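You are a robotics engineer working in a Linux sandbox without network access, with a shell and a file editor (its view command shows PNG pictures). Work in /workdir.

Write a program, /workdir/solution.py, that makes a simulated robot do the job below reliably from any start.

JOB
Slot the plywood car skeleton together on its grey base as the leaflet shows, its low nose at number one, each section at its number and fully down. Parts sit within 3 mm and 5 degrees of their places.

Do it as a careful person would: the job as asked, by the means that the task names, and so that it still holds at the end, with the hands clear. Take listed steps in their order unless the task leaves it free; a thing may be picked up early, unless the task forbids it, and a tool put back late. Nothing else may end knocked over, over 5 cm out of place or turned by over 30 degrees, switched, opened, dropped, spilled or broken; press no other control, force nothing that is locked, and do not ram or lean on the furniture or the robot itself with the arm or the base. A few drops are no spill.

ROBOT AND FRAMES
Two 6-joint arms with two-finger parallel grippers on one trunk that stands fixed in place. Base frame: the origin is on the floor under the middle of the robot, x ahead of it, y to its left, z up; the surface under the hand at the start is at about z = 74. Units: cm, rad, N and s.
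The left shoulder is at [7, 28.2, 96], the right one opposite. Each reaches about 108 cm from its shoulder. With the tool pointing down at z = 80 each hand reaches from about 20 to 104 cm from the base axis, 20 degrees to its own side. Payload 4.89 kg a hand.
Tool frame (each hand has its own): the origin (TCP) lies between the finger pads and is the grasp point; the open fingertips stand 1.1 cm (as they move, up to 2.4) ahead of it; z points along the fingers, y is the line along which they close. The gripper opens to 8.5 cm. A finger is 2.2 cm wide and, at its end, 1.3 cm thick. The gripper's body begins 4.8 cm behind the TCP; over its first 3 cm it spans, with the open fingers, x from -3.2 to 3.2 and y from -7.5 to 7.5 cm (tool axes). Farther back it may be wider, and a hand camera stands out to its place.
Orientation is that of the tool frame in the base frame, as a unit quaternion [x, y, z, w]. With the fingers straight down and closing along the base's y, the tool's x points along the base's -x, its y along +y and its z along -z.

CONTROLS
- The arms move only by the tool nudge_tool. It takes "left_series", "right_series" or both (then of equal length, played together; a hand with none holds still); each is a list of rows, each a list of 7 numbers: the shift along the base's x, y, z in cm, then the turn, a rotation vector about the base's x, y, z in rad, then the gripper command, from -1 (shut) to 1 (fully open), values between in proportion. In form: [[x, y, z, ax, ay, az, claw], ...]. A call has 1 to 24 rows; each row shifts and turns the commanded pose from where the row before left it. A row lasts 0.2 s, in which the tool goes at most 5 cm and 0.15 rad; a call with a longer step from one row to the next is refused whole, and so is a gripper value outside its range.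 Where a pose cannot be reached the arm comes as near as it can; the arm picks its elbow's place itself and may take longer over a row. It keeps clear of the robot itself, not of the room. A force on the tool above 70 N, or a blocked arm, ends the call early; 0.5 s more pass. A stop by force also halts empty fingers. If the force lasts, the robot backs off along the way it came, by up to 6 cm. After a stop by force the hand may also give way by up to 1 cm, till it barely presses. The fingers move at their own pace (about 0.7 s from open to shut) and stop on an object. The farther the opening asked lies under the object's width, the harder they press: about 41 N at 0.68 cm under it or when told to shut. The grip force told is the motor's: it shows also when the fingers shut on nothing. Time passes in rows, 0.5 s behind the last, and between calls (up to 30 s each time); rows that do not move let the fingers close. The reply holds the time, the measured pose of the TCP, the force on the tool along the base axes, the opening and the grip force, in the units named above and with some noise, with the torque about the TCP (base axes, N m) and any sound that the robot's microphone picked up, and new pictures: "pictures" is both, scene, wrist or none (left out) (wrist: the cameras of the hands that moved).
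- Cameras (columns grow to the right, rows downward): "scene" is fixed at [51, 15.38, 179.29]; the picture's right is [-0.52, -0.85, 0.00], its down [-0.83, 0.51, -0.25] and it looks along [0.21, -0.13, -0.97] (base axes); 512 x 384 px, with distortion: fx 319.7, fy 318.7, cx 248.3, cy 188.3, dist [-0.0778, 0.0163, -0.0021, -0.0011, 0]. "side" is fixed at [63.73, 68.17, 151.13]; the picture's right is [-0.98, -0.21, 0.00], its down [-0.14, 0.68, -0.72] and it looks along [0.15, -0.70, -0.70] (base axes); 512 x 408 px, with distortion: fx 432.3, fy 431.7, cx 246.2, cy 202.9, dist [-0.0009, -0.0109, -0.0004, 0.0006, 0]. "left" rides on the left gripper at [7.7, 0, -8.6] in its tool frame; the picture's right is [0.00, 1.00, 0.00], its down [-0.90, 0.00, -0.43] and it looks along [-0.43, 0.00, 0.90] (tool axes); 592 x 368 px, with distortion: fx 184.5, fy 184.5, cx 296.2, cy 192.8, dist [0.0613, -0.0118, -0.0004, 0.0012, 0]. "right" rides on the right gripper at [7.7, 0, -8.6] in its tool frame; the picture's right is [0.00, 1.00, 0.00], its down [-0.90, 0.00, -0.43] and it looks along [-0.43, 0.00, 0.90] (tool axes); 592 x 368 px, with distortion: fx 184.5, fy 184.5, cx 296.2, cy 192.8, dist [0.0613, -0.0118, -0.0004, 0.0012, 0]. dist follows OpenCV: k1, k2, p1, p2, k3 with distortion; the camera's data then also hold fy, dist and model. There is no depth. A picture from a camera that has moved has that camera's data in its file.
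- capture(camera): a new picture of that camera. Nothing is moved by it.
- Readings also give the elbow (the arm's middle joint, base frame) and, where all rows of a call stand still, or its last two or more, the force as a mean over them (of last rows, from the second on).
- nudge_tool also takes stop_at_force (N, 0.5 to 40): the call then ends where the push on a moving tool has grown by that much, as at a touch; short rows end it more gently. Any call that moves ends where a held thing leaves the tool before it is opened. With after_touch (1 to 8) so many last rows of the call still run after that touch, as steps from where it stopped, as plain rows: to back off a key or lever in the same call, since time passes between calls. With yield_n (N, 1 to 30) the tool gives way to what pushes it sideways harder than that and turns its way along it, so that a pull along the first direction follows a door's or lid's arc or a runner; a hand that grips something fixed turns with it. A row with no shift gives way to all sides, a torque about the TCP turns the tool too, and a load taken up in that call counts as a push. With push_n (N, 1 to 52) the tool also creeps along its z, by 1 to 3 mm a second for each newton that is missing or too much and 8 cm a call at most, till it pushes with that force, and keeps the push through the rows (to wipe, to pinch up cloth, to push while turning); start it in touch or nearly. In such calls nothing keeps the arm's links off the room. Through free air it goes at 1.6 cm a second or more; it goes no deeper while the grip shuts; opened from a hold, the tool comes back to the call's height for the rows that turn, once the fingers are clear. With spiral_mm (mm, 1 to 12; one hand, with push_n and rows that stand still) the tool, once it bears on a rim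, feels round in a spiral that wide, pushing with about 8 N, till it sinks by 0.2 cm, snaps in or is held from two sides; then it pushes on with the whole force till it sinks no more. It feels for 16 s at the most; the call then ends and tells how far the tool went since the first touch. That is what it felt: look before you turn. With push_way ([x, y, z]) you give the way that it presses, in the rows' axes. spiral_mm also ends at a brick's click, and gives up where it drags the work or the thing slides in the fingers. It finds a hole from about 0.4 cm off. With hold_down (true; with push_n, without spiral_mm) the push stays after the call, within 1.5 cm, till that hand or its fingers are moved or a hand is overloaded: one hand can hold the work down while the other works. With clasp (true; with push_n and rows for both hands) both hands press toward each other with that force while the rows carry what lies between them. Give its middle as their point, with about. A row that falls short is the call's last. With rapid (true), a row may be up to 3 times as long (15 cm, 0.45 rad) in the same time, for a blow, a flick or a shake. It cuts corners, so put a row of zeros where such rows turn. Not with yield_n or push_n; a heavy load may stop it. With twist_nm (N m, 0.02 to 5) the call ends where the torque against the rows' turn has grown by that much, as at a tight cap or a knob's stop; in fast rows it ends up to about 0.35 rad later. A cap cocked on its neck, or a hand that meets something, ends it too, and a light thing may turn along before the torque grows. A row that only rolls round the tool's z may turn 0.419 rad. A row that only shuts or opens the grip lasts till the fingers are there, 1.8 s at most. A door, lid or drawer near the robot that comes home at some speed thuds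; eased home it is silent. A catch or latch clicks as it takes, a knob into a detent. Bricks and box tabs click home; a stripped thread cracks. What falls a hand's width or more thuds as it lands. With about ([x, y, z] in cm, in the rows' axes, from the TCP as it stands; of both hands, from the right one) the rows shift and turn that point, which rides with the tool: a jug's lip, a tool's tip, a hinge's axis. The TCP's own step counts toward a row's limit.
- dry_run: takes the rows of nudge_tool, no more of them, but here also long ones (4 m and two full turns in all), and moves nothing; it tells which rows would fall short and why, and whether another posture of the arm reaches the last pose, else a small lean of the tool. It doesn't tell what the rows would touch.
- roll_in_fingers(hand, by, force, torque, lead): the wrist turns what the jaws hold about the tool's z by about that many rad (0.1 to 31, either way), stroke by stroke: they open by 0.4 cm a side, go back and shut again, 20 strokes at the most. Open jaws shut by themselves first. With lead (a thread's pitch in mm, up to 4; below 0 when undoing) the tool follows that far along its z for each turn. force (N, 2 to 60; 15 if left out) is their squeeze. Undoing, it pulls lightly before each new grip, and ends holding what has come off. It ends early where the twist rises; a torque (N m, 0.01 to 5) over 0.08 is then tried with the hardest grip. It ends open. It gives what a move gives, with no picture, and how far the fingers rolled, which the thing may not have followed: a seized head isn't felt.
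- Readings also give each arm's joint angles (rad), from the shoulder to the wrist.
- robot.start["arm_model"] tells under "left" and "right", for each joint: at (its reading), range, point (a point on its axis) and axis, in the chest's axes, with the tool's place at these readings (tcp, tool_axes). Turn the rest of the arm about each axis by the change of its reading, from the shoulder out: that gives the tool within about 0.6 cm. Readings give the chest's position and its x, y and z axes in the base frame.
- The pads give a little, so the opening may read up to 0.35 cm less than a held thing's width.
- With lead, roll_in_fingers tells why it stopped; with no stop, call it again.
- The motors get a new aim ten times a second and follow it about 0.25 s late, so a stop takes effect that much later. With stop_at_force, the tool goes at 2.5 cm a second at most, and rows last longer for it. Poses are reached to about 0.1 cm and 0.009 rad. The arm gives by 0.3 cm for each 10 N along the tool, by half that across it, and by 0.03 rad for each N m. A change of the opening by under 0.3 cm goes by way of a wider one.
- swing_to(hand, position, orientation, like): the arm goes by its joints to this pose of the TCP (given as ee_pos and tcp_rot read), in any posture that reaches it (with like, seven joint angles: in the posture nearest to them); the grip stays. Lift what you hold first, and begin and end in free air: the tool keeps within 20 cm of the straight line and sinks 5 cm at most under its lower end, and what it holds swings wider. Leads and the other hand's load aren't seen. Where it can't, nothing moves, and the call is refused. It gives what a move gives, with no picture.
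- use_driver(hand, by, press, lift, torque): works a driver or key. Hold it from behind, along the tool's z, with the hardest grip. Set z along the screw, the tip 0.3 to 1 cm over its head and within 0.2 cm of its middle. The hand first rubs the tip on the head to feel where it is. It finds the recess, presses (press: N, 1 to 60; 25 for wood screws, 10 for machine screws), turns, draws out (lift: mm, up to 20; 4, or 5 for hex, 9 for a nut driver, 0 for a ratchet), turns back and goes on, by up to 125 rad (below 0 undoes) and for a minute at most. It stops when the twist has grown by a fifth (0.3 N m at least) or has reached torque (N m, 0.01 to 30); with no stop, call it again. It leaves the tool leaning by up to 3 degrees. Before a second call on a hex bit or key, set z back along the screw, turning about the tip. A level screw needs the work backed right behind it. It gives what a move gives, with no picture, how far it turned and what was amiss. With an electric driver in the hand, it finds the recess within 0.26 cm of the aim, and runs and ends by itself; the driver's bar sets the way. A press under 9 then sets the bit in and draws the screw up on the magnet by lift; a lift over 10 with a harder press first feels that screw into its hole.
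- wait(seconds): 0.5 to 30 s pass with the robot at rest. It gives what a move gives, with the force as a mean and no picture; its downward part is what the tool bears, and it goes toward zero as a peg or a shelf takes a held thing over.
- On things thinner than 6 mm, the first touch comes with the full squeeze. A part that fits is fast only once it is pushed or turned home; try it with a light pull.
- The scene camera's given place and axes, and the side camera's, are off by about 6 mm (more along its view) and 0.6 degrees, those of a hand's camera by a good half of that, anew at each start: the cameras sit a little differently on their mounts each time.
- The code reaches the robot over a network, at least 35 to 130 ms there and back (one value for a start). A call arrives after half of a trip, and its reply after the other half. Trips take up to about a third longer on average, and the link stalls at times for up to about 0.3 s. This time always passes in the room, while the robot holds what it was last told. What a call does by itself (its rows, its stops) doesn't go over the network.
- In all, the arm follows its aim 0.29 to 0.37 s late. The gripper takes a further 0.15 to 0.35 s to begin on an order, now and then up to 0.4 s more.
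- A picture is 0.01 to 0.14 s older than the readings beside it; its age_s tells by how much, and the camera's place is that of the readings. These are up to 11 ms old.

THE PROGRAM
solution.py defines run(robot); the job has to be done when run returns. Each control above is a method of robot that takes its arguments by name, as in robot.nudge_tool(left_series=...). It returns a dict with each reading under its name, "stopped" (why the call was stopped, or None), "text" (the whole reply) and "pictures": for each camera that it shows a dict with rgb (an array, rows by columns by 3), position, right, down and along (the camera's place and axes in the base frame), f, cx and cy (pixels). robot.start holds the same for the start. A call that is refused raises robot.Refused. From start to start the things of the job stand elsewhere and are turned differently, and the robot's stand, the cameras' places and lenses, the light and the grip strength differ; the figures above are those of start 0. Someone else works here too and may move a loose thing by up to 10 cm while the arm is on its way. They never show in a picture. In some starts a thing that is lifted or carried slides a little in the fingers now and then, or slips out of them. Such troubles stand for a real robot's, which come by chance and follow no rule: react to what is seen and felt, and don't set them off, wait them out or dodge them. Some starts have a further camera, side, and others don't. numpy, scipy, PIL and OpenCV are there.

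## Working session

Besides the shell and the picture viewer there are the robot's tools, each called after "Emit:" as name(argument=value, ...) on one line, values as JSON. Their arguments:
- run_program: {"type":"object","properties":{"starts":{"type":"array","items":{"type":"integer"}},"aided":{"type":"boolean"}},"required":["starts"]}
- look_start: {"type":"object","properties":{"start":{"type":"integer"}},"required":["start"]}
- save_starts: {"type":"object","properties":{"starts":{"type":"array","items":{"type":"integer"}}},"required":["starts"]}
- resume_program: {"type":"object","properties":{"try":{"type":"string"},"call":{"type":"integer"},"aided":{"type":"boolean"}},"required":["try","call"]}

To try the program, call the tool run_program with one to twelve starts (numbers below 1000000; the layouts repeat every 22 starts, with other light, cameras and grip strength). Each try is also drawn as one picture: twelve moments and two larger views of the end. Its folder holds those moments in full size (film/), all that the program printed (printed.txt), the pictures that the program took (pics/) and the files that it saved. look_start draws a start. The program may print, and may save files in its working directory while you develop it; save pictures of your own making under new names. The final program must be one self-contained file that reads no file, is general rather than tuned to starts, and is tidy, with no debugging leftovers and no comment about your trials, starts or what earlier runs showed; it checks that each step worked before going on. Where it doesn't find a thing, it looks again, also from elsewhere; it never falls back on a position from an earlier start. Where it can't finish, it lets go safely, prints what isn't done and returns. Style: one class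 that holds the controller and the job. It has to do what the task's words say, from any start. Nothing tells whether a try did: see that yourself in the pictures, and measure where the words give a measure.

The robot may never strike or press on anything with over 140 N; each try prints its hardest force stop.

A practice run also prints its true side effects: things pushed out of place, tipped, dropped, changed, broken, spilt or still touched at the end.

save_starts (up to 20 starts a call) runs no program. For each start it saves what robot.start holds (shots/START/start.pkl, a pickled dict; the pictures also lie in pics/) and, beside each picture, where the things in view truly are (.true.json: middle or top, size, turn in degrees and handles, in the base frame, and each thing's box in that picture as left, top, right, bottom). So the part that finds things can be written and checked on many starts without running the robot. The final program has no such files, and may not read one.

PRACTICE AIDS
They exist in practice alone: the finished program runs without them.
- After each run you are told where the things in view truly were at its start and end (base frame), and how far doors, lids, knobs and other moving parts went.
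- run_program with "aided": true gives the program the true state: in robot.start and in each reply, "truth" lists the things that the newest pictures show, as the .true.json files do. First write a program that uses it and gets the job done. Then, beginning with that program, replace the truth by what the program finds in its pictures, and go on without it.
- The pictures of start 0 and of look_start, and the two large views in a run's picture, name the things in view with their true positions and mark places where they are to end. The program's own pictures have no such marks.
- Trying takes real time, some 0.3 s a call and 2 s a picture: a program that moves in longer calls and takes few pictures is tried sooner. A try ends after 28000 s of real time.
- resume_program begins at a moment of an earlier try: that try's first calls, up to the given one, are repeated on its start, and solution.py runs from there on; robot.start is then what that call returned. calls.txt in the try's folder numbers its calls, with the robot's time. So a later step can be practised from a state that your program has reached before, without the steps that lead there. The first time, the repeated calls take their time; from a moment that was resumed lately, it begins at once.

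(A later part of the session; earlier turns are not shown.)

View /workdir/runs/019_start2/film.png

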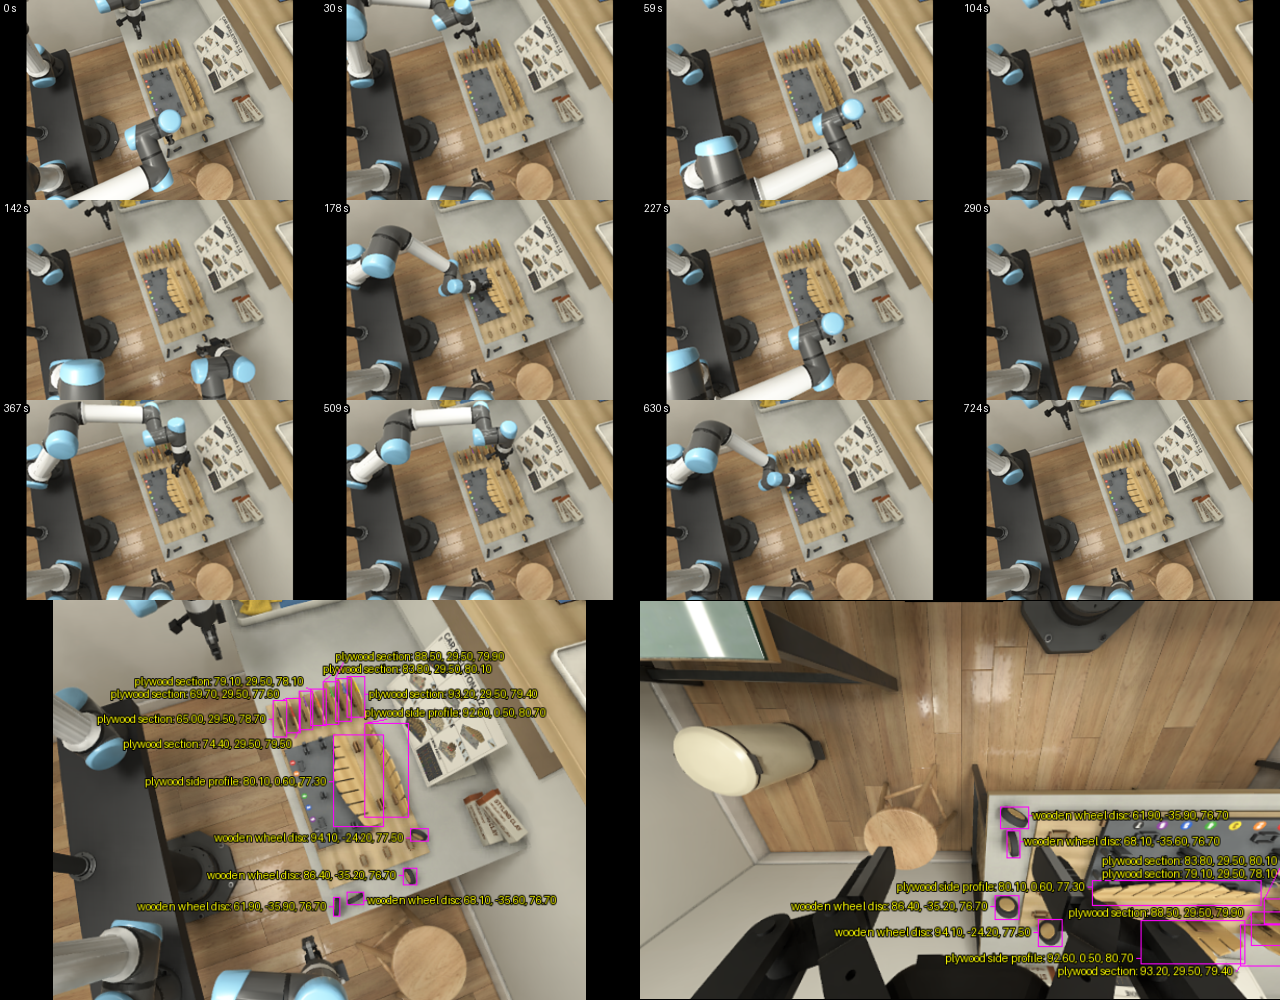

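```bash
cd /workdir; for s in 3 5 8 10 1; do echo "=== $s"; awk '/DROP/{f=1} f{print}' runs/019_start$s/log.txt | grep -A7 "plan_plate\|plan_handover" | grep -v "capture\|fit_plate\|^--\|== find\|g8.5" | cut -c1-210 | head -50; grep "locate_plate\|DROP\|^!!" runs/019_start$s/log.txt | cut -c1-140; done
```

```text
=== 3
   plan_plate (0s) cost=0.2 width=7.6 gape=8.5 hand=left goal=None grip [10.5  -0.39  3.82] [ 0.  1. -0.]
#82 t182 L n1 d[0. 0. 0.] r0.000 g0.0  -> [ 0.07 10.64  2.9 ] F[0.06, -0.03, 0.28] T[-0.12, -0.01, -0.03] o7.5 31.6N
#83 t184 L n6 d[0.  0.  2.8] r0.000 g0.0 {'stop_at_force': 15} -> [ 0.01 10.57  5.77] F[0.3, 0.4, -1.2] T[0.11, -0.03, 0.0] o7.5 31.8N
   plan_handover (0s) cost=0.5 width=0.4 gape=2.6 grip [ 2.1   0.   11.33] [ 0.  0. -1.]
#84 t188 L n19 d[-12.43   3.04  25.14] r1.333 g0.0  -> [-12.33  13.64  30.9 ] F[0.0, -0.4, -0.9] T[0.05, 0.07, -0.01] o7.5 31.3N
#85 t194 R n24 d[ 8.48 33.5  15.9 ] r2.625 g2.6  -> [-11.63  -2.95  41.78] F[0.8, 0.5, -1.0] T[0.01, -0.01, -0.01] o2.55 0.2N
#86 t196 R n3 d[0.71 2.79 1.32] r0.224 g2.6  -> [-10.97  -0.15  43.11] F[-0.1, 0.5, -0.5] T[0.0, 0.01, 0.03] o2.55 0.1N
   plan_plate (1s) cost=1.7 width=0.4 gape=1.1 hand=right grip [-3.3   0.   11.54] [ 0.5   0.   -0.87]
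#119 t249 R n6 d[16.49 -5.84  2.08] r0.528 g1.1  -> [20.59 -3.48 16.38] F[-0.3, 0.5, -1.2] T[-0.01, 0.01, -0.01] o1.07 0.0N
   fit_standing the near side profile share [0.89] moved [-0.03 -0.09  0.  ] [ 0.    0.   -0.24] misfit 0.09 at [20.63 -0.06 -1.2 ] x[0.0, 1.0, 0.0] y[-1.0, 0.0, 0.0] z[0.0, 0.0, 1.0]
#121 t252 R n7 d[ 0.03  0.12 -3.24] r0.000 g1.1 {'stop_at_force': 5} -> [20.61 -3.27 13.35] F[0.6, 0.5, 0.6] T[-0.02, 0.01, 0.03] o1.07 0.1N
#122 t254 R n7 d[ 0.   -0.09 -3.01] r0.000 g1.1 {'stop_at_force': 5} -> [20.41 -3.3  10.23] F[0.0, -0.4, 0.2] T[0.0, 0.01, 0.0] o1.07 0.1N
#123 t256 R n1 d[0. 0. 0.] r0.000 g0.0  -> [20.52 -3.33 10.23] F[1.13, -0.17, -0.16] T[0.01, -0.12, 0.02] o0.37 28.7N
   plan_plate (2s) cost=12.0 width=0.4 gape=2.1 hand=left grip [-2.1  -0.   11.86] [-0.  0. -1.]
#170 t382 L n14 d[30.43 14.31 -0.73] r1.581 g2.1  -> [21.59  5.29 16.81] F[0.5, -0.5, -1.1] T[0.01, 0.0, 0.03] o2.06 0.1N
#171 t384 L n5 d[ 0.06 -0.11 -2.31] r0.000 g2.1 {'stop_at_force': 5} -> [21.71  5.06 14.29] F[-0.7, 0.2, 0.1] T[0.03, -0.01, -0.02] o2.06 0.1N
#172 t388 L n16 d[-0.06  0.12 -7.79] r0.000 g2.1 {'stop_at_force': 5} -> [21.7   5.37  6.35] F[-0.1, -0.1, -0.9] T[0.05, 0.01, -0.02] o2.06 0.0N
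#173 t390 L n6 d[ 1.82 -0.19 -1.93] r0.000 g2.1 {'stop_at_force': 5} -> [23.53  5.16  4.59] F[-1.4, -0.7, 0.4] T[-0.01, 0.0, -0.01] o2.06 0.0N
#174 t392 L n1 d[0. 0. 0.] r0.000 g0.0  -> [23.53  5.16  4.59] F[0.08, 0.21, 0.07] T[-0.02, 0.01, 0.0] o0.0 26.6N
#175 t393 L n1 d[0. 0. 0.] r0.000 g2.1  -> [23.53  5.16  4.59] F[0.05, 0.08, 0.06] T[0.01, 0.0, 0.01] o2.05 0.1N
#176 t395 L n2 d[-1.87  0.01  2.08] r0.000 g2.1  -> [21.63  5.09  6.71] F[-0.2, 0.5, 0.4] T[0.0, -0.02, -0.01] o2.05 0.0N
   plan_plate (1s) cost=2.1 width=0.4 gape=1.1 hand=right goal=None grip [-3.65  0.    0.35] [0.64 0.   0.77]
#221 t520 R n24 d[ 5.47 31.56 -4.94] r2.833 g1.1  -> [13.38 -6.37 17.66] F[-0.1, -0.9, 0.1] T[-0.04, 0.0, -0.05] o1.08 0.1N
#222 t522 R n6 d[ 1.14  6.58 -1.03] r0.596 g1.1  -> [14.73  0.39 16.48] F[-1.0, 0.1, 0.1] T[0.01, 0.03, -0.02] o1.08 0.1N
#223 t525 R n11 d[ 0.2  -0.06 -5.11] r0.000 g1.1 {'stop_at_force': 5} -> [14.92  0.33 11.55] F[-0.2, -0.4, 0.4] T[-0.02, -0.01, 0.02] o1.08 0.1N
#224 t527 R n6 d[-1.2   0.   -2.71] r0.000 g1.1 {'stop_at_force': 5} -> [13.72  0.37  8.79] F[-0.5, 0.7, -0.4] T[0.01, 0.0, 0.0] o1.08 0.1N
#225 t529 R n1 d[0. 0. 0.] r0.000 g0.0  -> [13.72  0.38  8.79] F[0.2, 0.13, 0.14] T[0.02, 0.01, 0.0] o0.0 25.8N
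#226 t530 R n1 d[0. 0. 0.] r0.000 g1.1  -> [13.72  0.38  8.79] F[0.24, -0.11, -0.21] T[0.03, -0.02, -0.01] o1.08 0.0N
#227 t532 R n2 d[1.2  0.   2.53] r0.000 g1.1  -> [14.75  0.29 11.34] F[-0.5, -0.2, -0.3] T[0.0, 0.02, -0.03] o1.08 0.1N
   plan_plate (12s) cost=10.6 width=0.4 gape=1.1 hand=right grip [15.52  0.    7.48] [-0.34  0.   -0.94]
#273 t669 R n16 d[24.41 52.   -9.28] r1.576 g1.1  -> [ 4.39 15.99 16.91] F[-0.1, -0.2, -0.5] T[-0.03, 0.04, -0.03] o1.09 0.0N
#274 t670 R n1 d[ 0.3  -0.34 -0.18] r0.000 g1.1  -> [ 4.8  15.47 16.75] F[-0.7, -0.2, -0.4] T[-0.01, 0.01, -0.01] o1.09 0.0N
#275 t674 R n16 d[-0.11  0.18 -7.53] r0.000 g1.1 {'stop_at_force': 5} -> [ 4.63 15.58  9.14] F[-0.2, -0.1, 0.7] T[0.0, 0.02, 0.0] o1.09 0.1N
#276 t676 R n6 d[ 1.37  0.07 -2.39] r0.000 g1.1 {'stop_at_force': 5} -> [ 6.05 15.53  6.66] F[-0.5, 0.2, -0.3] T[0.02, 0.0, -0.01] o1.09 0.0N
#277 t678 R n1 d[0. 0. 0.] r0.000 g0.0  -> [ 6.05 15.53  6.62] F[0.18, 0.0, -0.03] T[0.12, 0.02, 0.01] o0.41 27.8N
#278 t680 R n6 d[0.  0.  2.8] r0.000 g0.0 {'stop_at_force': 15} -> [ 5.98 15.49  9.46] F[0.2, -0.6, -1.3] T[0.15, -0.01, -0.01] o0.41 28.7N
   plan_plate None (34s)
!! place_plate RuntimeError('the fingers cannot get at it')
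   plan_plate None (33s)
!! place_plate RuntimeError('the fingers cannot get at it')
== put_back
kit [71.85 -9.54 76.01] 0.0035142756397887618
   DROP the far side profile 8 5 11
!! place_plate RuntimeError('it slipped out of the fingers')
   locate_plate 0.81 [ 3.89 -0.03  2.82] x[0.01, 1.0, -0.0] y[0.0, -0.0, -1.0] z[-1.0, 0.01, -0.0] (5s)
   DROP the near side profile 8 5 15
!! place_plate RuntimeError('it slipped out of the fingers')
   locate_plate 0.47 [23.39  4.67 -0.45] x[0.01, 1.0, -0.01] y[-0.77, 0.0, -0.64] z[-0.64, 0.01, 0.77] (6s)
   locate_plate 0.73 [33.78  6.66 -1.58] x[0.04, 1.0, -0.04] y[-0.47, -0.02, -0.88] z[-0.88, 0.05, 0.47] (7s)
!! place_plate RuntimeError('the fingers did not close on it')
   locate_plate 0.47 [24.4   6.5  -1.12] x[-0.0, 1.0, 0.0] y[-0.98, -0.0, -0.18] z[-0.18, -0.0, 0.98] (6s)
   locate_plate 0.65 [14.11  3.89  9.66] x[0.07, 0.99, 0.14] y[0.9, 0.0, -0.43] z[-0.43, 0.15, -0.89] (7s)
!! place_plate RuntimeError('the fingers did not close on it')
   locate_plate 0.50 [9.49 0.13 0.23] x[0.0, 1.0, -0.0] y[-0.88, 0.0, -0.48] z[-0.48, 0.0, 0.88] (5s)
   locate_plate 0.63 [9.64 0.05 0.41] x[-0.0, 1.0, -0.01] y[-0.87, -0.01, -0.49] z[-0.49, 0.01, 0.87] (7s)
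!! place_plate RuntimeError('it met something on its way down')
!! place_plate RuntimeError('it met something on its way down')
!! place_plate RuntimeError('it met something on its way down')
   locate_plate 0.75 [11.2   0.39 -1.1 ] x[-0.03, 1.0, -0.0] y[-0.79, -0.02, -0.61] z[-0.61, -0.01, 0.79] (5s)
!! place_plate RuntimeError('the fingers cannot get at it')
   locate_plate 0.75 [11.22  0.41 -1.1 ] x[-0.03, 1.0, -0.0] y[-0.79, -0.02, -0.61] z[-0.61, -0.01, 0.79] (0s)
!! place_plate RuntimeError('the fingers cannot get at it')
=== 5
   plan_plate (1s) cost=16.7 width=0.4 gape=2.1 hand=left grip [15.9  0.   6.7] [-0.5   0.   -0.87]
#79 t166 L n20 d[27.05 25.29 -0.89] r1.948 g2.1  -> [18.39 16.32 16.5 ] F[0.1, 0.0, -1.3] T[-0.01, -0.01, 0.0] o2.1 0.0N
#80 t169 L n14 d[-0.02 -0.05 -6.65] r0.000 g2.1 {'stop_at_force': 5} -> [18.34 16.25  9.79] F[-0.2, -0.3, -0.5] T[0.01, -0.03, 0.03] o2.1 0.0N
#81 t171 L n6 d[-0.41  0.02 -2.71] r0.000 g2.1 {'stop_at_force': 5} -> [17.96 16.23  7.13] F[-0.2, 0.1, 0.5] T[-0.04, -0.01, -0.01] o2.1 0.0N
#82 t172 L n1 d[0. 0. 0.] r0.000 g0.0  -> [17.72 16.26  7.39] F[-4.32, 1.15, 4.06] T[-0.09, 0.58, 0.13] o0.65 36.2N
#83 t174 L n6 d[0.  0.  2.8] r0.000 g0.0 {'stop_at_force': 15} -> [17.88 16.3   9.92] F[0.0, -0.3, -0.6] T[0.01, 0.02, 0.0] o0.0 1.8N
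!! place_plate RuntimeError('it slipped out of the fingers')
   plan_plate None (11s)
!! place_plate RuntimeError('the fingers cannot get at it')
   plan_plate None (11s)
!! place_plate RuntimeError('the fingers cannot get at it')
   plan_plate None (11s)
!! place_plate RuntimeError('the fingers cannot get at it')
   plan_plate None (10s)
!! place_plate RuntimeError('the fingers cannot get at it')
   plan_plate None (10s)
!! place_plate RuntimeError('the fingers cannot get at it')
== put_back
kit [72.36  0.54 76.02] -0.005941446023117259
   DROP the far side profile 3 5 11
!! place_plate RuntimeError('it slipped out of the fingers')
   locate_plate 0.84 [15.08  0.35  1.12] x[0.0, 1.0, -0.0] y[-0.87, 0.0, 0.49] z[0.49, 0.0, 0.87] (5s)
!! place_plate RuntimeError('it slipped out of the fingers')
!! find_plate RuntimeError('stopped in row 3 (left hand): the held thing left the tool; the commanded pose is now the measured one')
   locate_plate 0.66 [16.06  1.   -1.  ] x[-0.01, 1.0, -0.0] y[-0.92, -0.01, 0.38] z[0.38, 0.01, 0.92] (5s)
   locate_plate 0.72 [16.5   1.03 -1.14] x[-0.02, 1.0, -0.0] y[-0.94, -0.02, 0.33] z[0.33, 0.01, 0.94] (7s)
!! place_plate RuntimeError('the fingers cannot get at it')
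   locate_plate 0.75 [16.55  1.   -1.17] x[-0.02, 1.0, -0.0] y[-0.94, -0.01, 0.33] z[0.33, 0.01, 0.94] (0s)
!! place_plate RuntimeError('the fingers cannot get at it')
   locate_plate 0.74 [16.5   1.01 -1.15] x[-0.02, 1.0, -0.0] y[-0.94, -0.02, 0.33] z[0.33, 0.01, 0.94] (0s)
!! place_plate RuntimeError('the fingers cannot get at it')
   locate_plate 0.72 [16.51  1.01 -1.14] x[-0.02, 1.0, -0.0] y[-0.94, -0.02, 0.33] z[0.33, 0.01, 0.94] (5s)
   locate_plate 0.75 [16.5   1.02 -1.13] x[-0.02, 1.0, -0.0] y[-0.94, -0.02, 0.33] z[0.33, 0.01, 0.94] (0s)
!! place_plate RuntimeError('the fingers cannot get at it')
   locate_plate 0.75 [16.52  0.98 -1.16] x[-0.02, 1.0, -0.0] y[-0.94, -0.01, 0.33] z[0.33, 0.01, 0.94] (0s)
!! place_plate RuntimeError('the fingers cannot get at it')
=== 8
   plan_plate (1s) cost=0.5 width=0.4 gape=1.1 hand=right grip [-2.1   0.   11.86] [ 0.  0. -1.]
#77 t161 R n10 d[-7.37 35.76 -5.87] r0.524 g1.1  -> [ 0.04 -2.06 16.62] F[0.2, 0.6, -0.5] T[-0.01, 0.01, -0.02] o1.01 0.1N
#78 t163 R n6 d[ 0.31 -0.08 -2.96] r0.000 g1.1 {'stop_at_force': 5} -> [ 0.6  -2.26 13.67] F[-0.1, 1.2, -0.4] T[0.01, -0.03, -0.02] o1.01 0.0N
#79 t165 R n6 d[ 0.83  0.12 -2.59] r0.000 g1.1 {'stop_at_force': 5} -> [ 1.5  -2.05 11.16] F[0.0, 0.1, 0.9] T[0.01, 0.03, 0.01] o1.01 0.1N
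#80 t167 R n1 d[0. 0. 0.] r0.000 g0.0  -> [ 1.47 -2.05 11.14] F[-0.35, -0.31, -0.11] T[-0.03, 0.07, -0.02] o0.4 20.1N
#81 t168 R n6 d[0.  0.  2.8] r0.000 g0.0 {'stop_at_force': 15} -> [ 1.48 -2.04 13.94] F[0.1, 0.1, -1.2] T[-0.02, 0.03, 0.03] o0.4 20.4N
#82 t171 R n8 d[ 2.52  0.02 11.76] r0.395 g0.0  -> [ 3.91 -2.15 25.64] F[0.7, -0.7, -0.5] T[0.0, -0.04, -0.01] o0.4 20.4N
   plan_plate (1s) cost=2.1 width=0.4 gape=1.1 hand=right grip [-3.65  0.   11.3 ] [ 0.64  0.   -0.77]
#100 t200 R n7 d[16.68 -1.66  1.41] r0.698 g1.1  -> [20.46 -3.55 16.03] F[-0.4, 0.2, -0.4] T[-0.02, 0.02, 0.0] o1.08 0.0N
   fit_standing the near side profile share [0.72] moved [0.   0.09 0.  ] [ 0.    0.   -0.12] misfit 0.09 at [20.5   0.03 -1.2 ] x[-0.0, 1.0, 0.0] y[-1.0, -0.0, 0.0] z[0.0, 0.0, 1.0]
#102 t202 R n7 d[ 0.05 -0.06 -3.13] r0.000 g1.1 {'stop_at_force': 5} -> [20.66 -3.62 13.05] F[-0.6, -0.3, -0.8] T[0.02, -0.02, 0.01] o1.08 0.1N
#103 t204 R n6 d[-0.15  0.01 -2.95] r0.000 g1.1 {'stop_at_force': 5} -> [20.51 -3.6  10.24] F[-0.2, -0.1, -0.4] T[0.03, -0.03, 0.01] o1.08 0.1N
#104 t206 R n1 d[0. 0. 0.] r0.000 g0.0  -> [20.53 -3.6  10.25] F[0.81, 0.14, 0.09] T[0.0, -0.05, 0.05] o0.39 20.5N
   plan_plate (21s) cost=20.3 width=0.4 gape=3.1 hand=left grip [15.9  0.   7.3] [-0.5   0.   -0.87]
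#140 t312 L n17 d[ 28.11 -34.59  -9.31] r1.663 g3.1  -> [ 8.13 15.85 16.73] F[-0.5, -0.9, 0.5] T[0.0, 0.02, -0.02] o3.11 0.1N
#141 t316 L n18 d[-0.18  0.3  -8.74] r0.000 g3.1 {'stop_at_force': 5} -> [ 7.86 16.27  7.92] F[0.4, 0.4, 0.0] T[0.0, 0.01, 0.01] o3.11 0.2N
#142 t318 L n6 d[-0.2  -0.12 -2.72] r0.000 g3.1 {'stop_at_force': 5} -> [ 7.71 16.13  5.23] F[0.5, -1.2, 0.2] T[0.01, 0.01, -0.01] o3.11 0.0N
#143 t319 L n1 d[0. 0. 0.] r0.000 g0.0  -> [ 7.93 16.11  5.51] F[3.3, -0.78, 2.34] T[0.02, -0.43, -0.33] o1.08 23.6N
#144 t321 L n1 d[0. 0. 0.] r0.000 g3.1  -> [ 7.92 16.14  5.48] F[1.77, -0.02, 0.96] T[-0.02, -0.01, -0.03] o3.1 0.0N
#145 t322 L n2 d[ 0.29 -0.    2.78] r0.000 g3.1  -> [ 7.97 16.26  7.95] F[-0.9, 0.1, -0.4] T[0.03, 0.02, 0.02] o3.1 0.0N
!! place_plate RuntimeError('the fingers did not close on it')
   plan_plate (15s) cost=17.7 width=0.4 gape=2.1 hand=right grip [-17.25   0.     5.55] [ 0.77  0.   -0.64]
#192 t460 R n11 d[ 1.07 19.99 -5.  ] r1.022 g2.1  -> [  8.86 -18.13  17.6 ] F[-0.3, 0.2, -0.1] T[0.02, 0.0, 0.01] o2.1 0.0N
#193 t463 R n10 d[ 0.12  0.11 -4.68] r0.000 g2.1 {'stop_at_force': 5} -> [  9.09 -17.93  12.84] F[0.0, 0.0, -0.2] T[-0.04, 0.01, -0.01] o2.1 0.1N
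#194 t467 R n16 d[-0.11 -0.09 -7.92] r0.000 g2.1 {'stop_at_force': 5} -> [  8.9  -18.04   4.88] F[-0.2, -0.2, -0.1] T[0.01, -0.02, -0.04] o2.1 0.1N
#195 t469 R n6 d[ 1.71  1.14 -1.94] r0.000 g2.1 {'stop_at_force': 5} -> [ 10.62 -16.91   2.94] F[-0.8, -1.4, -0.4] T[0.04, -0.02, 0.01] o2.1 0.0N
#196 t470 R n1 d[0. 0. 0.] r0.000 g0.0  -> [ 10.62 -16.92   2.95] F[0.07, 0.01, 0.24] T[0.32, 0.12, -0.32] o1.13 23.5N
#197 t472 R n1 d[0. 0. 0.] r0.000 g2.1  -> [ 10.63 -16.93   2.94] F[-0.28, -0.01, -0.12] T[0.01, -0.04, 0.01] o2.1 0.0N
#198 t473 R n2 d[-1.63 -1.12  1.98] r0.000 g2.1  -> [  8.86 -18.1    4.87] F[0.1, 1.0, -0.3] T[0.02, 0.04, 0.01] o2.1 0.0N
   plan_plate (15s) cost=19.2 width=0.4 gape=2.1 hand=right grip [-17.55  -0.     5.85] [ 0.64  0.   -0.77]
#233 t569 R n23 d[ 0.78 19.62 -5.32] r2.364 g2.1  -> [  8.78 -18.33  17.32] F[0.2, 0.1, 0.4] T[0.0, -0.01, -0.01] o2.02 0.1N
#234 t572 R n9 d[-0.14 -0.1  -4.35] r0.000 g2.1 {'stop_at_force': 5} -> [  8.62 -18.47  12.95] F[-0.5, 0.1, -0.9] T[0.03, 0.01, 0.0] o2.02 0.1N
#235 t576 R n16 d[ 0.02  0.04 -7.98] r0.000 g2.1 {'stop_at_force': 5} -> [  8.65 -18.39   5.02] F[0.0, -0.7, -1.0] T[0.02, -0.03, -0.01] o2.02 0.0N
#236 t578 R n6 d[ 1.65  1.1  -2.  ] r0.000 g2.1 {'stop_at_force': 5} -> [ 10.31 -17.43   3.02] F[0.6, 0.8, -0.7] T[0.02, 0.0, -0.02] o2.02 0.1N
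#237 t579 R n1 d[0. 0. 0.] r0.000 g0.0  -> [ 10.29 -17.44   3.01] F[-0.14, 0.08, 0.15] T[0.25, 0.07, -0.2] o0.92 23.9N
#238 t581 R n1 d[0. 0. 0.] r0.000 g2.1  -> [ 10.3  -17.43   3.02] F[0.05, -0.1, -0.15] T[0.01, 0.01, -0.02] o2.13 0.0N
#239 t582 R n2 d[-1.66 -1.14  1.95] r0.000 g2.1  -> [  8.63 -18.55   4.94] F[-0.1, -0.2, 0.0] T[0.02, 0.02, 0.0] o2.13 0.0N
   plan_plate (15s) cost=20.9 width=0.4 gape=3.1 hand=right grip [-18.09  -0.     5.2 ] [ 0.87  0.   -0.5 ]
#273 t670 R n19 d[ 1.8  18.89 -5.41] r2.047 g3.1  -> [ 10.03 -18.85  17.18] F[-0.4, 0.3, -0.2] T[0.0, 0.0, 0.01] o3.16 0.2N
#274 t673 R n8 d[ 0.04 -0.05 -3.89] r0.000 g3.1 {'stop_at_force': 5} -> [ 10.08 -18.9   13.35] F[0.7, 0.2, 0.7] T[0.01, 0.01, -0.03] o3.16 0.1N
#275 t677 R n17 d[-0.01  0.   -8.06] r0.000 g3.1 {'stop_at_force': 5} -> [ 10.1  -18.89   5.24] F[0.1, 0.0, -0.1] T[0.03, 0.04, 0.05] o3.16 0.0N
#276 t679 R n6 d[ 0.89  1.4  -2.2 ] r0.000 g3.1 {'stop_at_force': 5} -> [ 11.02 -17.49   3.06] F[0.0, -0.1, 1.1] T[0.02, -0.01, 0.01] o3.16 0.0N
#277 t680 R n1 d[0. 0. 0.] r0.000 g0.0  -> [ 11.01 -17.51   3.06] F[-0.04, -0.27, 0.07] T[0.24, 0.09, -0.22] o1.34 24.0N
#278 t682 R n1 d[0. 0. 0.] r0.000 g3.1  -> [ 11.02 -17.5    3.07] F[-0.23, -0.18, 0.03] T[-0.01, -0.01, 0.0] o3.1 0.1N
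#279 t683 R n2 d[-0.91 -1.41  2.24] r0.000 g3.1  -> [ 10.13 -18.96   5.28] F[0.4, 0.4, 0.1] T[-0.03, -0.02, -0.02] o3.1 0.1N
   plan_plate None (22s)
!! place_plate RuntimeError('the fingers cannot get at it')
   plan_plate (22s) cost=20.5 width=0.4 gape=3.1 hand=right goal=None grip [-18.26  -0.     4.82] [ 0.94  0.   -0.34]
#345 t873 R n19 d[ 2.11 18.83 -5.52] r2.024 g3.1  -> [ 10.06 -18.95  17.3 ] F[0.1, 1.3, -0.8] T[0.0, -0.03, -0.01] o3.14 0.1N
#346 t876 R n9 d[ 0.04 -0.13 -4.35] r0.000 g3.1 {'stop_at_force': 5} -> [ 10.04 -19.03  12.82] F[-0.8, 0.5, -0.1] T[0.01, 0.0, 0.0] o3.14 0.1N
   DROP the far side profile 8 5 11
!! place_plate RuntimeError('it slipped out of the fingers')
   locate_plate 0.79 [ 5.99 -0.06  0.13] x[0.0, 1.0, -0.0] y[-0.92, 0.0, -0.38] z[-0.38, 0.0, 0.92] (7s)
   DROP the near side profile 6 5 15
!! place_plate RuntimeError('it slipped out of the fingers')
   locate_plate 0.74 [10.65  0.22 -1.1 ] x[0.0, 1.0, -0.0] y[-0.83, 0.0, -0.56] z[-0.56, 0.0, 0.83] (5s)
!! place_plate RuntimeError('the fingers did not close on it')
   locate_plate 0.64 [12.91  0.64 -0.87] x[-0.09, 1.0, 0.01] y[-0.68, -0.06, -0.73] z[-0.73, -0.08, 0.68] (5s)
   locate_plate 0.70 [12.91  0.57 -1.03] x[-0.09, 1.0, -0.0] y[-0.65, -0.06, -0.75] z[-0.75, -0.07, 0.66] (6s)
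!! place_plate RuntimeError('the fingers did not close on it')
   locate_plate 0.72 [13.03  0.49 -1.06] x[-0.09, 1.0, -0.0] y[-0.64, -0.06, -0.76] z[-0.76, -0.06, 0.64] (4s)
!! place_plate RuntimeError('the fingers did not close on it')
   locate_plate 0.74 [13.32  0.4  -1.05] x[-0.06, 1.0, -0.0] y[-0.62, -0.04, -0.79] z[-0.78, -0.05, 0.62] (0s)
!! place_plate RuntimeError('the fingers did not close on it')
   locate_plate 0.76 [13.69  0.31 -1.03] x[-0.03, 1.0, -0.0] y[-0.58, -0.02, -0.81] z[-0.81, -0.03, 0.58] (5s)
!! place_plate RuntimeError('the fingers cannot get at it')
   locate_plate 0.75 [13.71  0.31 -1.03] x[-0.03, 1.0, -0.0] y[-0.58, -0.02, -0.82] z[-0.81, -0.03, 0.58] (0s)
!! place_plate RuntimeError('the fingers did not close on it')
   locate_plate 0.73 [14.2   0.26 -1.06] x[0.01, 1.0, -0.0] y[-0.52, 0.0, -0.85] z[-0.85, 0.01, 0.52] (5s)
!! place_plate RuntimeError('the fingers cannot get at it')
=== 10
   plan_plate (1s) cost=6.1 width=0.4 gape=1.1 hand=right grip [-16.79   0.     7.17] [ 0.87  0.   -0.5 ]
#80 t173 R n19 d[37.78 29.53 -5.81] r1.644 g1.1  -> [ 17.74 -16.91  20.33] F[0.4, -1.4, -0.5] T[-0.01, 0.01, -0.05] o1.16 0.0N
#81 t175 R n5 d[ 0.34  0.26 -2.22] r0.000 g1.1 {'stop_at_force': 5} -> [ 18.09 -16.64  18.13] F[-0.1, 0.7, 0.6] T[0.02, 0.02, 0.01] o1.16 0.0N
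#82 t179 R n17 d[ 1.05  0.31 -8.02] r0.000 g1.1 {'stop_at_force': 5} -> [ 19.14 -16.33  10.27] F[0.3, -0.3, 1.5] T[0.03, -0.03, 0.02] o1.16 0.1N stopped in row 17 (right hand): the force on the tool changed by 
#83 t180 R n2 d[ 1.26 -0.01  2.5 ] r0.000 g1.1  -> [ 19.45 -16.28  11.51] F[0.3, 0.1, 0.4] T[-0.02, 0.02, 0.02] o1.16 0.0N right hand out of reach, approached as far as the arm can: row 2 (row 2: joint 3 at its
!! place_plate RuntimeError('the fingers met something on their way down')
   plan_plate (1s) cost=6.1 width=0.4 gape=1.1 hand=right grip [-16.79  -0.     7.17] [ 0.87  0.   -0.5 ]
#117 t253 R n24 d[ 7.22 16.26 -3.98] r2.732 g1.1  -> [ 15.29 -21.56  18.47] F[0.1, -0.1, 0.5] T[0.02, 0.0, -0.01] o1.1 0.1N
#118 t256 R n8 d[ 2.11  4.74 -1.16] r0.807 g1.1  -> [ 17.41 -16.68  17.2 ] F[-0.6, 1.1, 0.5] T[0.01, -0.04, 0.01] o1.1 0.0N
#119 t259 R n15 d[ 0.97  0.03 -7.3 ] r0.000 g1.1 {'stop_at_force': 5} -> [ 18.54 -16.83   9.97] F[1.0, -0.8, 3.8] T[0.04, -0.02, 0.0] o1.07 0.1N
#120 t261 R n6 d[-0.07  0.62 -2.52] r0.000 g1.1 {'stop_at_force': 5} -> [ 18.27 -16.32   8.2 ] F[-2.4, 0.6, 1.0] T[0.01, 0.07, 0.01] o1.13 0.1N stopped in row 6 (right hand): the force on the tool changed by as
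#121 t262 R n2 d[ 1.35 -0.    2.45] r0.000 g1.1  -> [ 18.81 -16.39   9.5 ] F[-2.1, 0.4, -0.1] T[0.05, 0.04, 0.02] o1.08 0.2N right hand out of reach, approached as far as the arm can: row 2 (row 2: joint 3 at i
!! place_plate RuntimeError('the fingers met something on their way down')
   plan_plate (1s) cost=8.9 width=0.4 gape=1.1 hand=left grip [11.7   0.    7.86] [-0.5   0.   -0.87]
#156 t344 L n21 d[ 33.86 -31.38  -9.21] r2.016 g1.1  -> [13.87 14.03 16.74] F[0.9, 0.1, 0.5] T[0.02, -0.05, 0.01] o1.1 0.1N
#157 t348 L n18 d[ 1.38 -0.31 -8.54] r0.000 g1.1 {'stop_at_force': 5} -> [15.24 13.79  8.04] F[-0.6, -0.3, -0.1] T[-0.02, -0.02, -0.01] o1.1 0.1N
#158 t349 L n5 d[-0.07 -0.75 -2.2 ] r0.000 g1.1 {'stop_at_force': 5} -> [15.27 13.71  7.71] F[0.1, -0.3, 1.4] T[-0.04, -0.02, -0.02] o1.1 0.0N stopped in row 4 (left hand): the force on the tool changed by as m
#159 t350 L n2 d[1.5  0.19 2.36] r0.000 g1.1  -> [15.53 13.73  8.44] F[-0.1, 0.2, -0.1] T[0.0, 0.02, 0.02] o1.1 0.1N left hand out of reach, approached as far as the arm can: row 1 (row 1: joint 3 at its end (1
!! place_plate RuntimeError('the fingers met something on their way down')
   plan_plate (1s) cost=14.5 width=0.4 gape=2.1 hand=left grip [10.92  0.    7.55] [-0.17  0.   -0.98]
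#195 t432 L n20 d[24.19 21.55 -0.49] r1.999 g2.1  -> [15.15 12.3  16.84] F[0.4, 0.6, -0.2] T[0.0, 0.01, -0.01] o2.11 0.1N
#196 t437 L n17 d[ 0.3  -0.05 -8.3 ] r0.000 g2.1 {'stop_at_force': 5} -> [15.58 12.28  8.47] F[0.5, 0.5, 0.8] T[0.01, 0.0, 0.02] o2.11 0.0N
#197 t439 L n6 d[-0.8  -0.14 -2.64] r0.000 g2.1 {'stop_at_force': 5} -> [14.85 12.16  5.9 ] F[0.3, 0.7, 0.1] T[-0.01, 0.0, 0.0] o2.11 0.0N
#198 t440 L n1 d[0. 0. 0.] r0.000 g0.0  -> [14.68 12.09  6.3 ] F[-2.37, -0.51, 5.14] T[-0.17, 0.48, -0.24] o0.66 28.2N
#199 t442 L n6 d[0.  0.  2.8] r0.000 g0.0 {'stop_at_force': 15} -> [14.82 12.12  8.71] F[0.4, 0.0, -0.5] T[0.09, -0.02, 0.01] o0.42 24.9N
#200 t445 L n10 d[-10.82  -1.28  13.06] r0.314 g0.0  -> [ 4.02 10.92 21.83] F[1.0, 0.3, -0.8] T[0.1, 0.0, 0.0] o0.42 25.7N
   plan_plate (1s) cost=2.5 width=0.4 gape=1.1 hand=left grip [ 3.95  0.   10.47] [-0.77  0.   -0.64]
#254 t546 L n19 d[ 40.62 -41.42  -9.9 ] r1.753 g1.1  -> [20.57  4.27 16.01] F[0.2, 0.6, 0.2] T[0.0, -0.01, 0.05] o1.02 0.0N
   fit_standing the near side profile share [0.88] moved [-0.04  0.03  0.  ] [0.   0.   0.03] misfit 0.05 at [20.55  0.03 -1.2 ] x[-0.0, 1.0, 0.0] y[-1.0, -0.0, 0.0] z[0.0, 0.0, 1.0]
#256 t549 L n8 d[-0.02 -0.3  -3.94] r0.000 g1.1 {'stop_at_force': 5} -> [20.63  3.89 12.21] F[0.8, -0.5, -0.5] T[-0.02, 0.03, 0.02] o1.02 0.1N
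#257 t551 L n6 d[-0.08  0.08 -2.94] r0.000 g1.1 {'stop_at_force': 5} -> [20.51  3.89  9.24] F[0.5, 0.7, 0.3] T[-0.04, -0.01, -0.01] o1.02 0.0N
#258 t552 L n1 d[0. 0. 0.] r0.000 g0.0  -> [20.51  3.89  9.26] F[-0.04, -0.09, 0.09] T[0.18, 0.04, 0.02] o0.37 25.7N
#259 t554 L n6 d[0.  0.  2.8] r0.000 g0.0 {'stop_at_force': 15} -> [20.55  3.89 12.07] F[0.3, 0.5, 0.1] T[0.05, 0.01, 0.0] o0.37 25.5N
   plan_plate (1s) cost=0.5 width=0.4 gape=1.1 hand=left grip [ 2.1   0.   11.33] [ 0.  0. -1.]
#305 t672 L n13 d[ 27.5  -43.25  -9.73] r1.584 g1.1  -> [ 7.49  2.62 16.23] F[-0.4, 0.1, -0.5] T[0.0, 0.02, -0.01] o1.06 0.1N
   fit_standing the near side profile share [0.94] moved [-0.   -0.01  0.  ] [ 0.   -0.    0.03] misfit 0.01 at [7.41 0.26 0.68] x[-0.01, 1.0, -0.0] y[-1.0, -0.01, -0.0] z[-0.0, 0.0, 1.0]
#307 t674 L n3 d[-0.15 -0.25 -1.43] r0.000 g1.1 {'stop_at_force': 5} -> [ 7.3   2.3  14.86] F[-0.8, 0.7, -0.7] T[0.02, 0.01, -0.01] o1.06 0.0N
#308 t676 L n6 d[ 0.05  0.07 -2.86] r0.000 g1.1 {'stop_at_force': 5} -> [ 7.34  2.33 12.02] F[-0.2, 0.2, -0.2] T[-0.02, 0.0, 0.02] o1.06 0.1N
#309 t677 L n1 d[0. 0. 0.] r0.000 g0.0  -> [ 7.34  2.33 11.98] F[-0.11, -0.08, -0.12] T[-0.02, 0.05, 0.01] o0.39 25.4N
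#310 t679 L n6 d[0.  0.  2.8] r0.000 g0.0 {'stop_at_force': 15} -> [ 7.34  2.33 14.83] F[-0.2, 0.0, 0.1] T[0.02, -0.01, 0.0] o0.39 25.9N
   DROP the far side profile 3 5 11
!! place_plate RuntimeError('it slipped out of the fingers')
   locate_plate 0.76 [15.09  0.56  1.11] x[0.0, 1.0, -0.0] y[-0.89, 0.01, 0.45] z[0.45, 0.0, 0.89] (7s)
!! place_plate RuntimeError('the fingers met something on their way down')
   locate_plate 0.75 [15.05  0.58  1.13] x[0.0, 1.0, -0.0] y[-0.88, 0.0, 0.48] z[0.48, 0.0, 0.88] (0s)
!! place_plate RuntimeError('the fingers met something on their way down')
   locate_plate 0.81 [13.09  0.18  0.45] x[-0.18, 0.98, -0.09] y[-0.82, -0.1, 0.56] z[0.54, 0.18, 0.82] (5s)
!! place_plate RuntimeError('the fingers met something on their way down')
   locate_plate 0.83 [13.11  0.17  0.43] x[-0.18, 0.98, -0.09] y[-0.82, -0.1, 0.56] z[0.54, 0.18, 0.82] (0s)
!! place_plate RuntimeError('it does not sit in its place')
   DROP the near side profile 9 5 15
!! place_plate RuntimeError('it slipped out of the fingers')
   locate_plate 0.63 [7.44 0.22 0.44] x[-0.01, 1.0, -0.01] y[-1.0, -0.01, -0.03] z[-0.03, 0.01, 1.0] (5s)
   locate_plate 0.74 [7.4  0.26 0.68] x[-0.01, 1.0, -0.0] y[-1.0, -0.01, -0.0] z[-0.0, 0.0, 1.0] (7s)
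=== 1
   plan_plate (1s) cost=0.5 width=0.4 gape=1.1 hand=right grip [-2.1   0.   11.86] [ 0.  0. -1.]
#77 t159 R n10 d[-7.47 35.64 -6.08] r0.529 g1.1  -> [ 0.58 -2.27 16.68] F[0.4, -0.4, 0.1] T[0.02, 0.0, -0.02] o1.05 0.0N
#78 t161 R n7 d[-0.22 -0.02 -3.06] r0.000 g1.1 {'stop_at_force': 5} -> [ 0.07 -2.41 13.37] F[-0.3, -0.5, -0.1] T[0.01, 0.0, 0.0] o1.05 0.0N
#79 t162 R n6 d[ 1.37  0.12 -2.33] r0.000 g1.1 {'stop_at_force': 5} -> [ 1.45 -2.21 11.02] F[0.0, -0.8, -0.5] T[0.0, 0.0, 0.0] o1.05 0.0N
#80 t164 R n1 d[0. 0. 0.] r0.000 g0.0  -> [ 1.45 -2.21 11.01] F[-0.23, 0.07, 0.25] T[0.0, 0.03, 0.0] o0.41 30.2N
#81 t166 R n6 d[0.  0.  2.8] r0.000 g0.0 {'stop_at_force': 15} -> [ 1.49 -2.21 14.03] F[0.8, -0.3, -1.0] T[-0.01, 0.05, -0.01] o0.41 30.6N
#82 t168 R n8 d[ 2.51  0.21 11.6 ] r0.394 g0.0  -> [ 3.9  -2.21 25.65] F[0.4, 0.3, -2.8] T[0.02, 0.01, -0.03] o0.41 30.4N
   plan_plate (1s) cost=4.0 width=0.4 gape=1.1 hand=right grip [-8.39  0.   10.1 ] [ 0.87  0.   -0.5 ]
#102 t198 R n10 d[15.95 -6.63  4.76] r1.047 g1.1  -> [19.82 -8.61 19.77] F[-0.2, -0.5, 0.6] T[0.0, -0.03, 0.0] o1.1 0.1N
   fit_standing the near side profile share [0.91] moved [ 0.12 -0.02  0.  ] [ 0.    0.   -0.27] misfit 0.13 at [20.58  0.12 -1.2 ] x[0.0, 1.0, 0.0] y[-1.0, 0.0, 0.0] z[0.0, 0.0, 1.0]
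#104 t202 R n17 d[ 0.75  0.34 -8.08] r0.000 g1.1 {'stop_at_force': 5} -> [20.66 -8.26 11.43] F[0.3, -0.1, -0.7] T[-0.01, 0.04, -0.02] o1.1 0.0N
#105 t204 R n6 d[-0.08 -0.01 -2.54] r0.000 g1.1 {'stop_at_force': 5} -> [20.63 -8.27  8.95] F[-0.3, 0.0, -0.2] T[-0.03, 0.04, 0.0] o1.1 0.1N
#106 t205 R n1 d[0. 0. 0.] r0.000 g0.0  -> [20.59 -8.27  8.97] F[-0.5, 0.0, 0.2] T[0.01, 0.03, 0.02] o0.4 30.1N
   plan_plate (1s) cost=12.4 width=0.4 gape=2.1 hand=left grip [-1.68  0.   11.82] [-0.17  0.   -0.98]
#152 t323 L n24 d[ 6.27 -5.62  2.16] r2.813 g2.1  -> [19.21  7.84 16.85] F[-0.4, -0.4, 0.3] T[-0.01, -0.02, 0.02] o2.11 0.0N
#153 t326 L n10 d[ 2.35 -2.11  0.01] r1.066 g2.1  -> [21.55  5.7  16.84] F[0.5, -0.4, 0.8] T[-0.01, 0.01, 0.0] o2.11 0.1N
#154 t328 L n6 d[ 0.01 -0.06 -2.65] r0.000 g2.1 {'stop_at_force': 5} -> [21.74  5.62 14.18] F[0.1, 1.0, -0.2] T[-0.04, 0.0, -0.02] o2.11 0.0N
#155 t331 L n16 d[-0.18  0.02 -7.99] r0.000 g2.1 {'stop_at_force': 5} -> [21.4   5.75  6.08] F[0.3, -0.1, 0.0] T[0.02, 0.04, 0.02] o2.11 0.0N
#156 t333 L n6 d[ 2.04  0.01 -1.97] r0.000 g2.1 {'stop_at_force': 5} -> [23.49  5.7   4.13] F[0.2, 0.3, 0.0] T[0.01, -0.03, -0.01] o2.11 0.1N
#157 t335 L n1 d[0. 0. 0.] r0.000 g0.0  -> [23.5   5.72  4.15] F[0.12, 0.03, 0.17] T[0.02, -0.01, 0.02] o0.01 24.7N
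#158 t336 L n1 d[0. 0. 0.] r0.000 g2.1  -> [23.5   5.72  4.15] F[-0.32, 0.1, -0.38] T[0.0, -0.01, 0.04] o2.05 0.1N
   plan_plate (20s) cost=16.1 width=0.4 gape=1.1 hand=left grip [16.25  0.    7.06] [-0.64  0.   -0.77]
#204 t469 L n17 d[ 30.18 -35.    -9.45] r1.593 g1.1  -> [ 5.2  15.57 16.71] F[0.6, 0.2, -0.5] T[0.0, 0.01, -0.02] o1.1 0.2N
#205 t473 L n16 d[-0.1   0.02 -7.57] r0.000 g1.1 {'stop_at_force': 5} -> [ 5.09 15.51  9.16] F[1.0, -0.1, -0.7] T[-0.01, 0.01, -0.03] o1.1 0.1N
#206 t475 L n6 d[ 1.04  0.08 -2.62] r0.000 g1.1 {'stop_at_force': 5} -> [ 6.12 15.4   6.49] F[0.2, -0.3, -0.7] T[0.01, -0.01, -0.01] o1.1 0.0N
#207 t476 L n1 d[0. 0. 0.] r0.000 g0.0  -> [ 6.14 15.4   6.53] F[0.93, -0.31, 0.45] T[-0.04, -0.1, -0.02] o0.41 30.8N
#208 t478 L n6 d[0.  0.  2.8] r0.000 g0.0 {'stop_at_force': 15} -> [ 6.21 15.43  9.33] F[0.2, 1.0, -0.4] T[0.15, 0.04, 0.03] o0.41 30.2N
#209 t480 L n9 d[-8.21  0.61 11.53] r0.380 g0.0  -> [-1.96 16.26 20.95] F[0.5, -0.5, -0.9] T[0.09, 0.02, 0.02] o0.41 30.3N
   DROP the far side profile 7 5 11
!! place_plate RuntimeError('it slipped out of the fingers')
   locate_plate 0.82 [ 6.   -0.24  0.08] x[0.0, 1.0, -0.0] y[-0.92, 0.0, -0.38] z[-0.38, 0.0, 0.92] (6s)
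   DROP the near side profile 8 5 15
!! place_plate RuntimeError('it slipped out of the fingers')
   locate_plate 0.61 [22.82 14.54  3.84] x[0.4, 0.88, -0.25] y[0.48, 0.03, 0.88] z[0.78, -0.47, -0.41] (5s)
   locate_plate 0.84 [33.5   8.11 -1.73] x[-0.07, 1.0, 0.0] y[-0.46, -0.03, -0.89] z[-0.88, -0.06, 0.47] (7s)
!! place_plate RuntimeError('the fingers did not close on it')
   locate_plate 0.56 [33.11 12.01 -1.76] x[-0.06, 1.0, -0.01] y[-0.81, -0.05, -0.58] z[-0.58, -0.03, 0.81] (5s)
   locate_plate 0.84 [ 8.99 -0.67  0.13] x[0.0, 1.0, -0.0] y[-0.91, 0.0, -0.42] z[-0.42, 0.0, 0.91] (7s)
```

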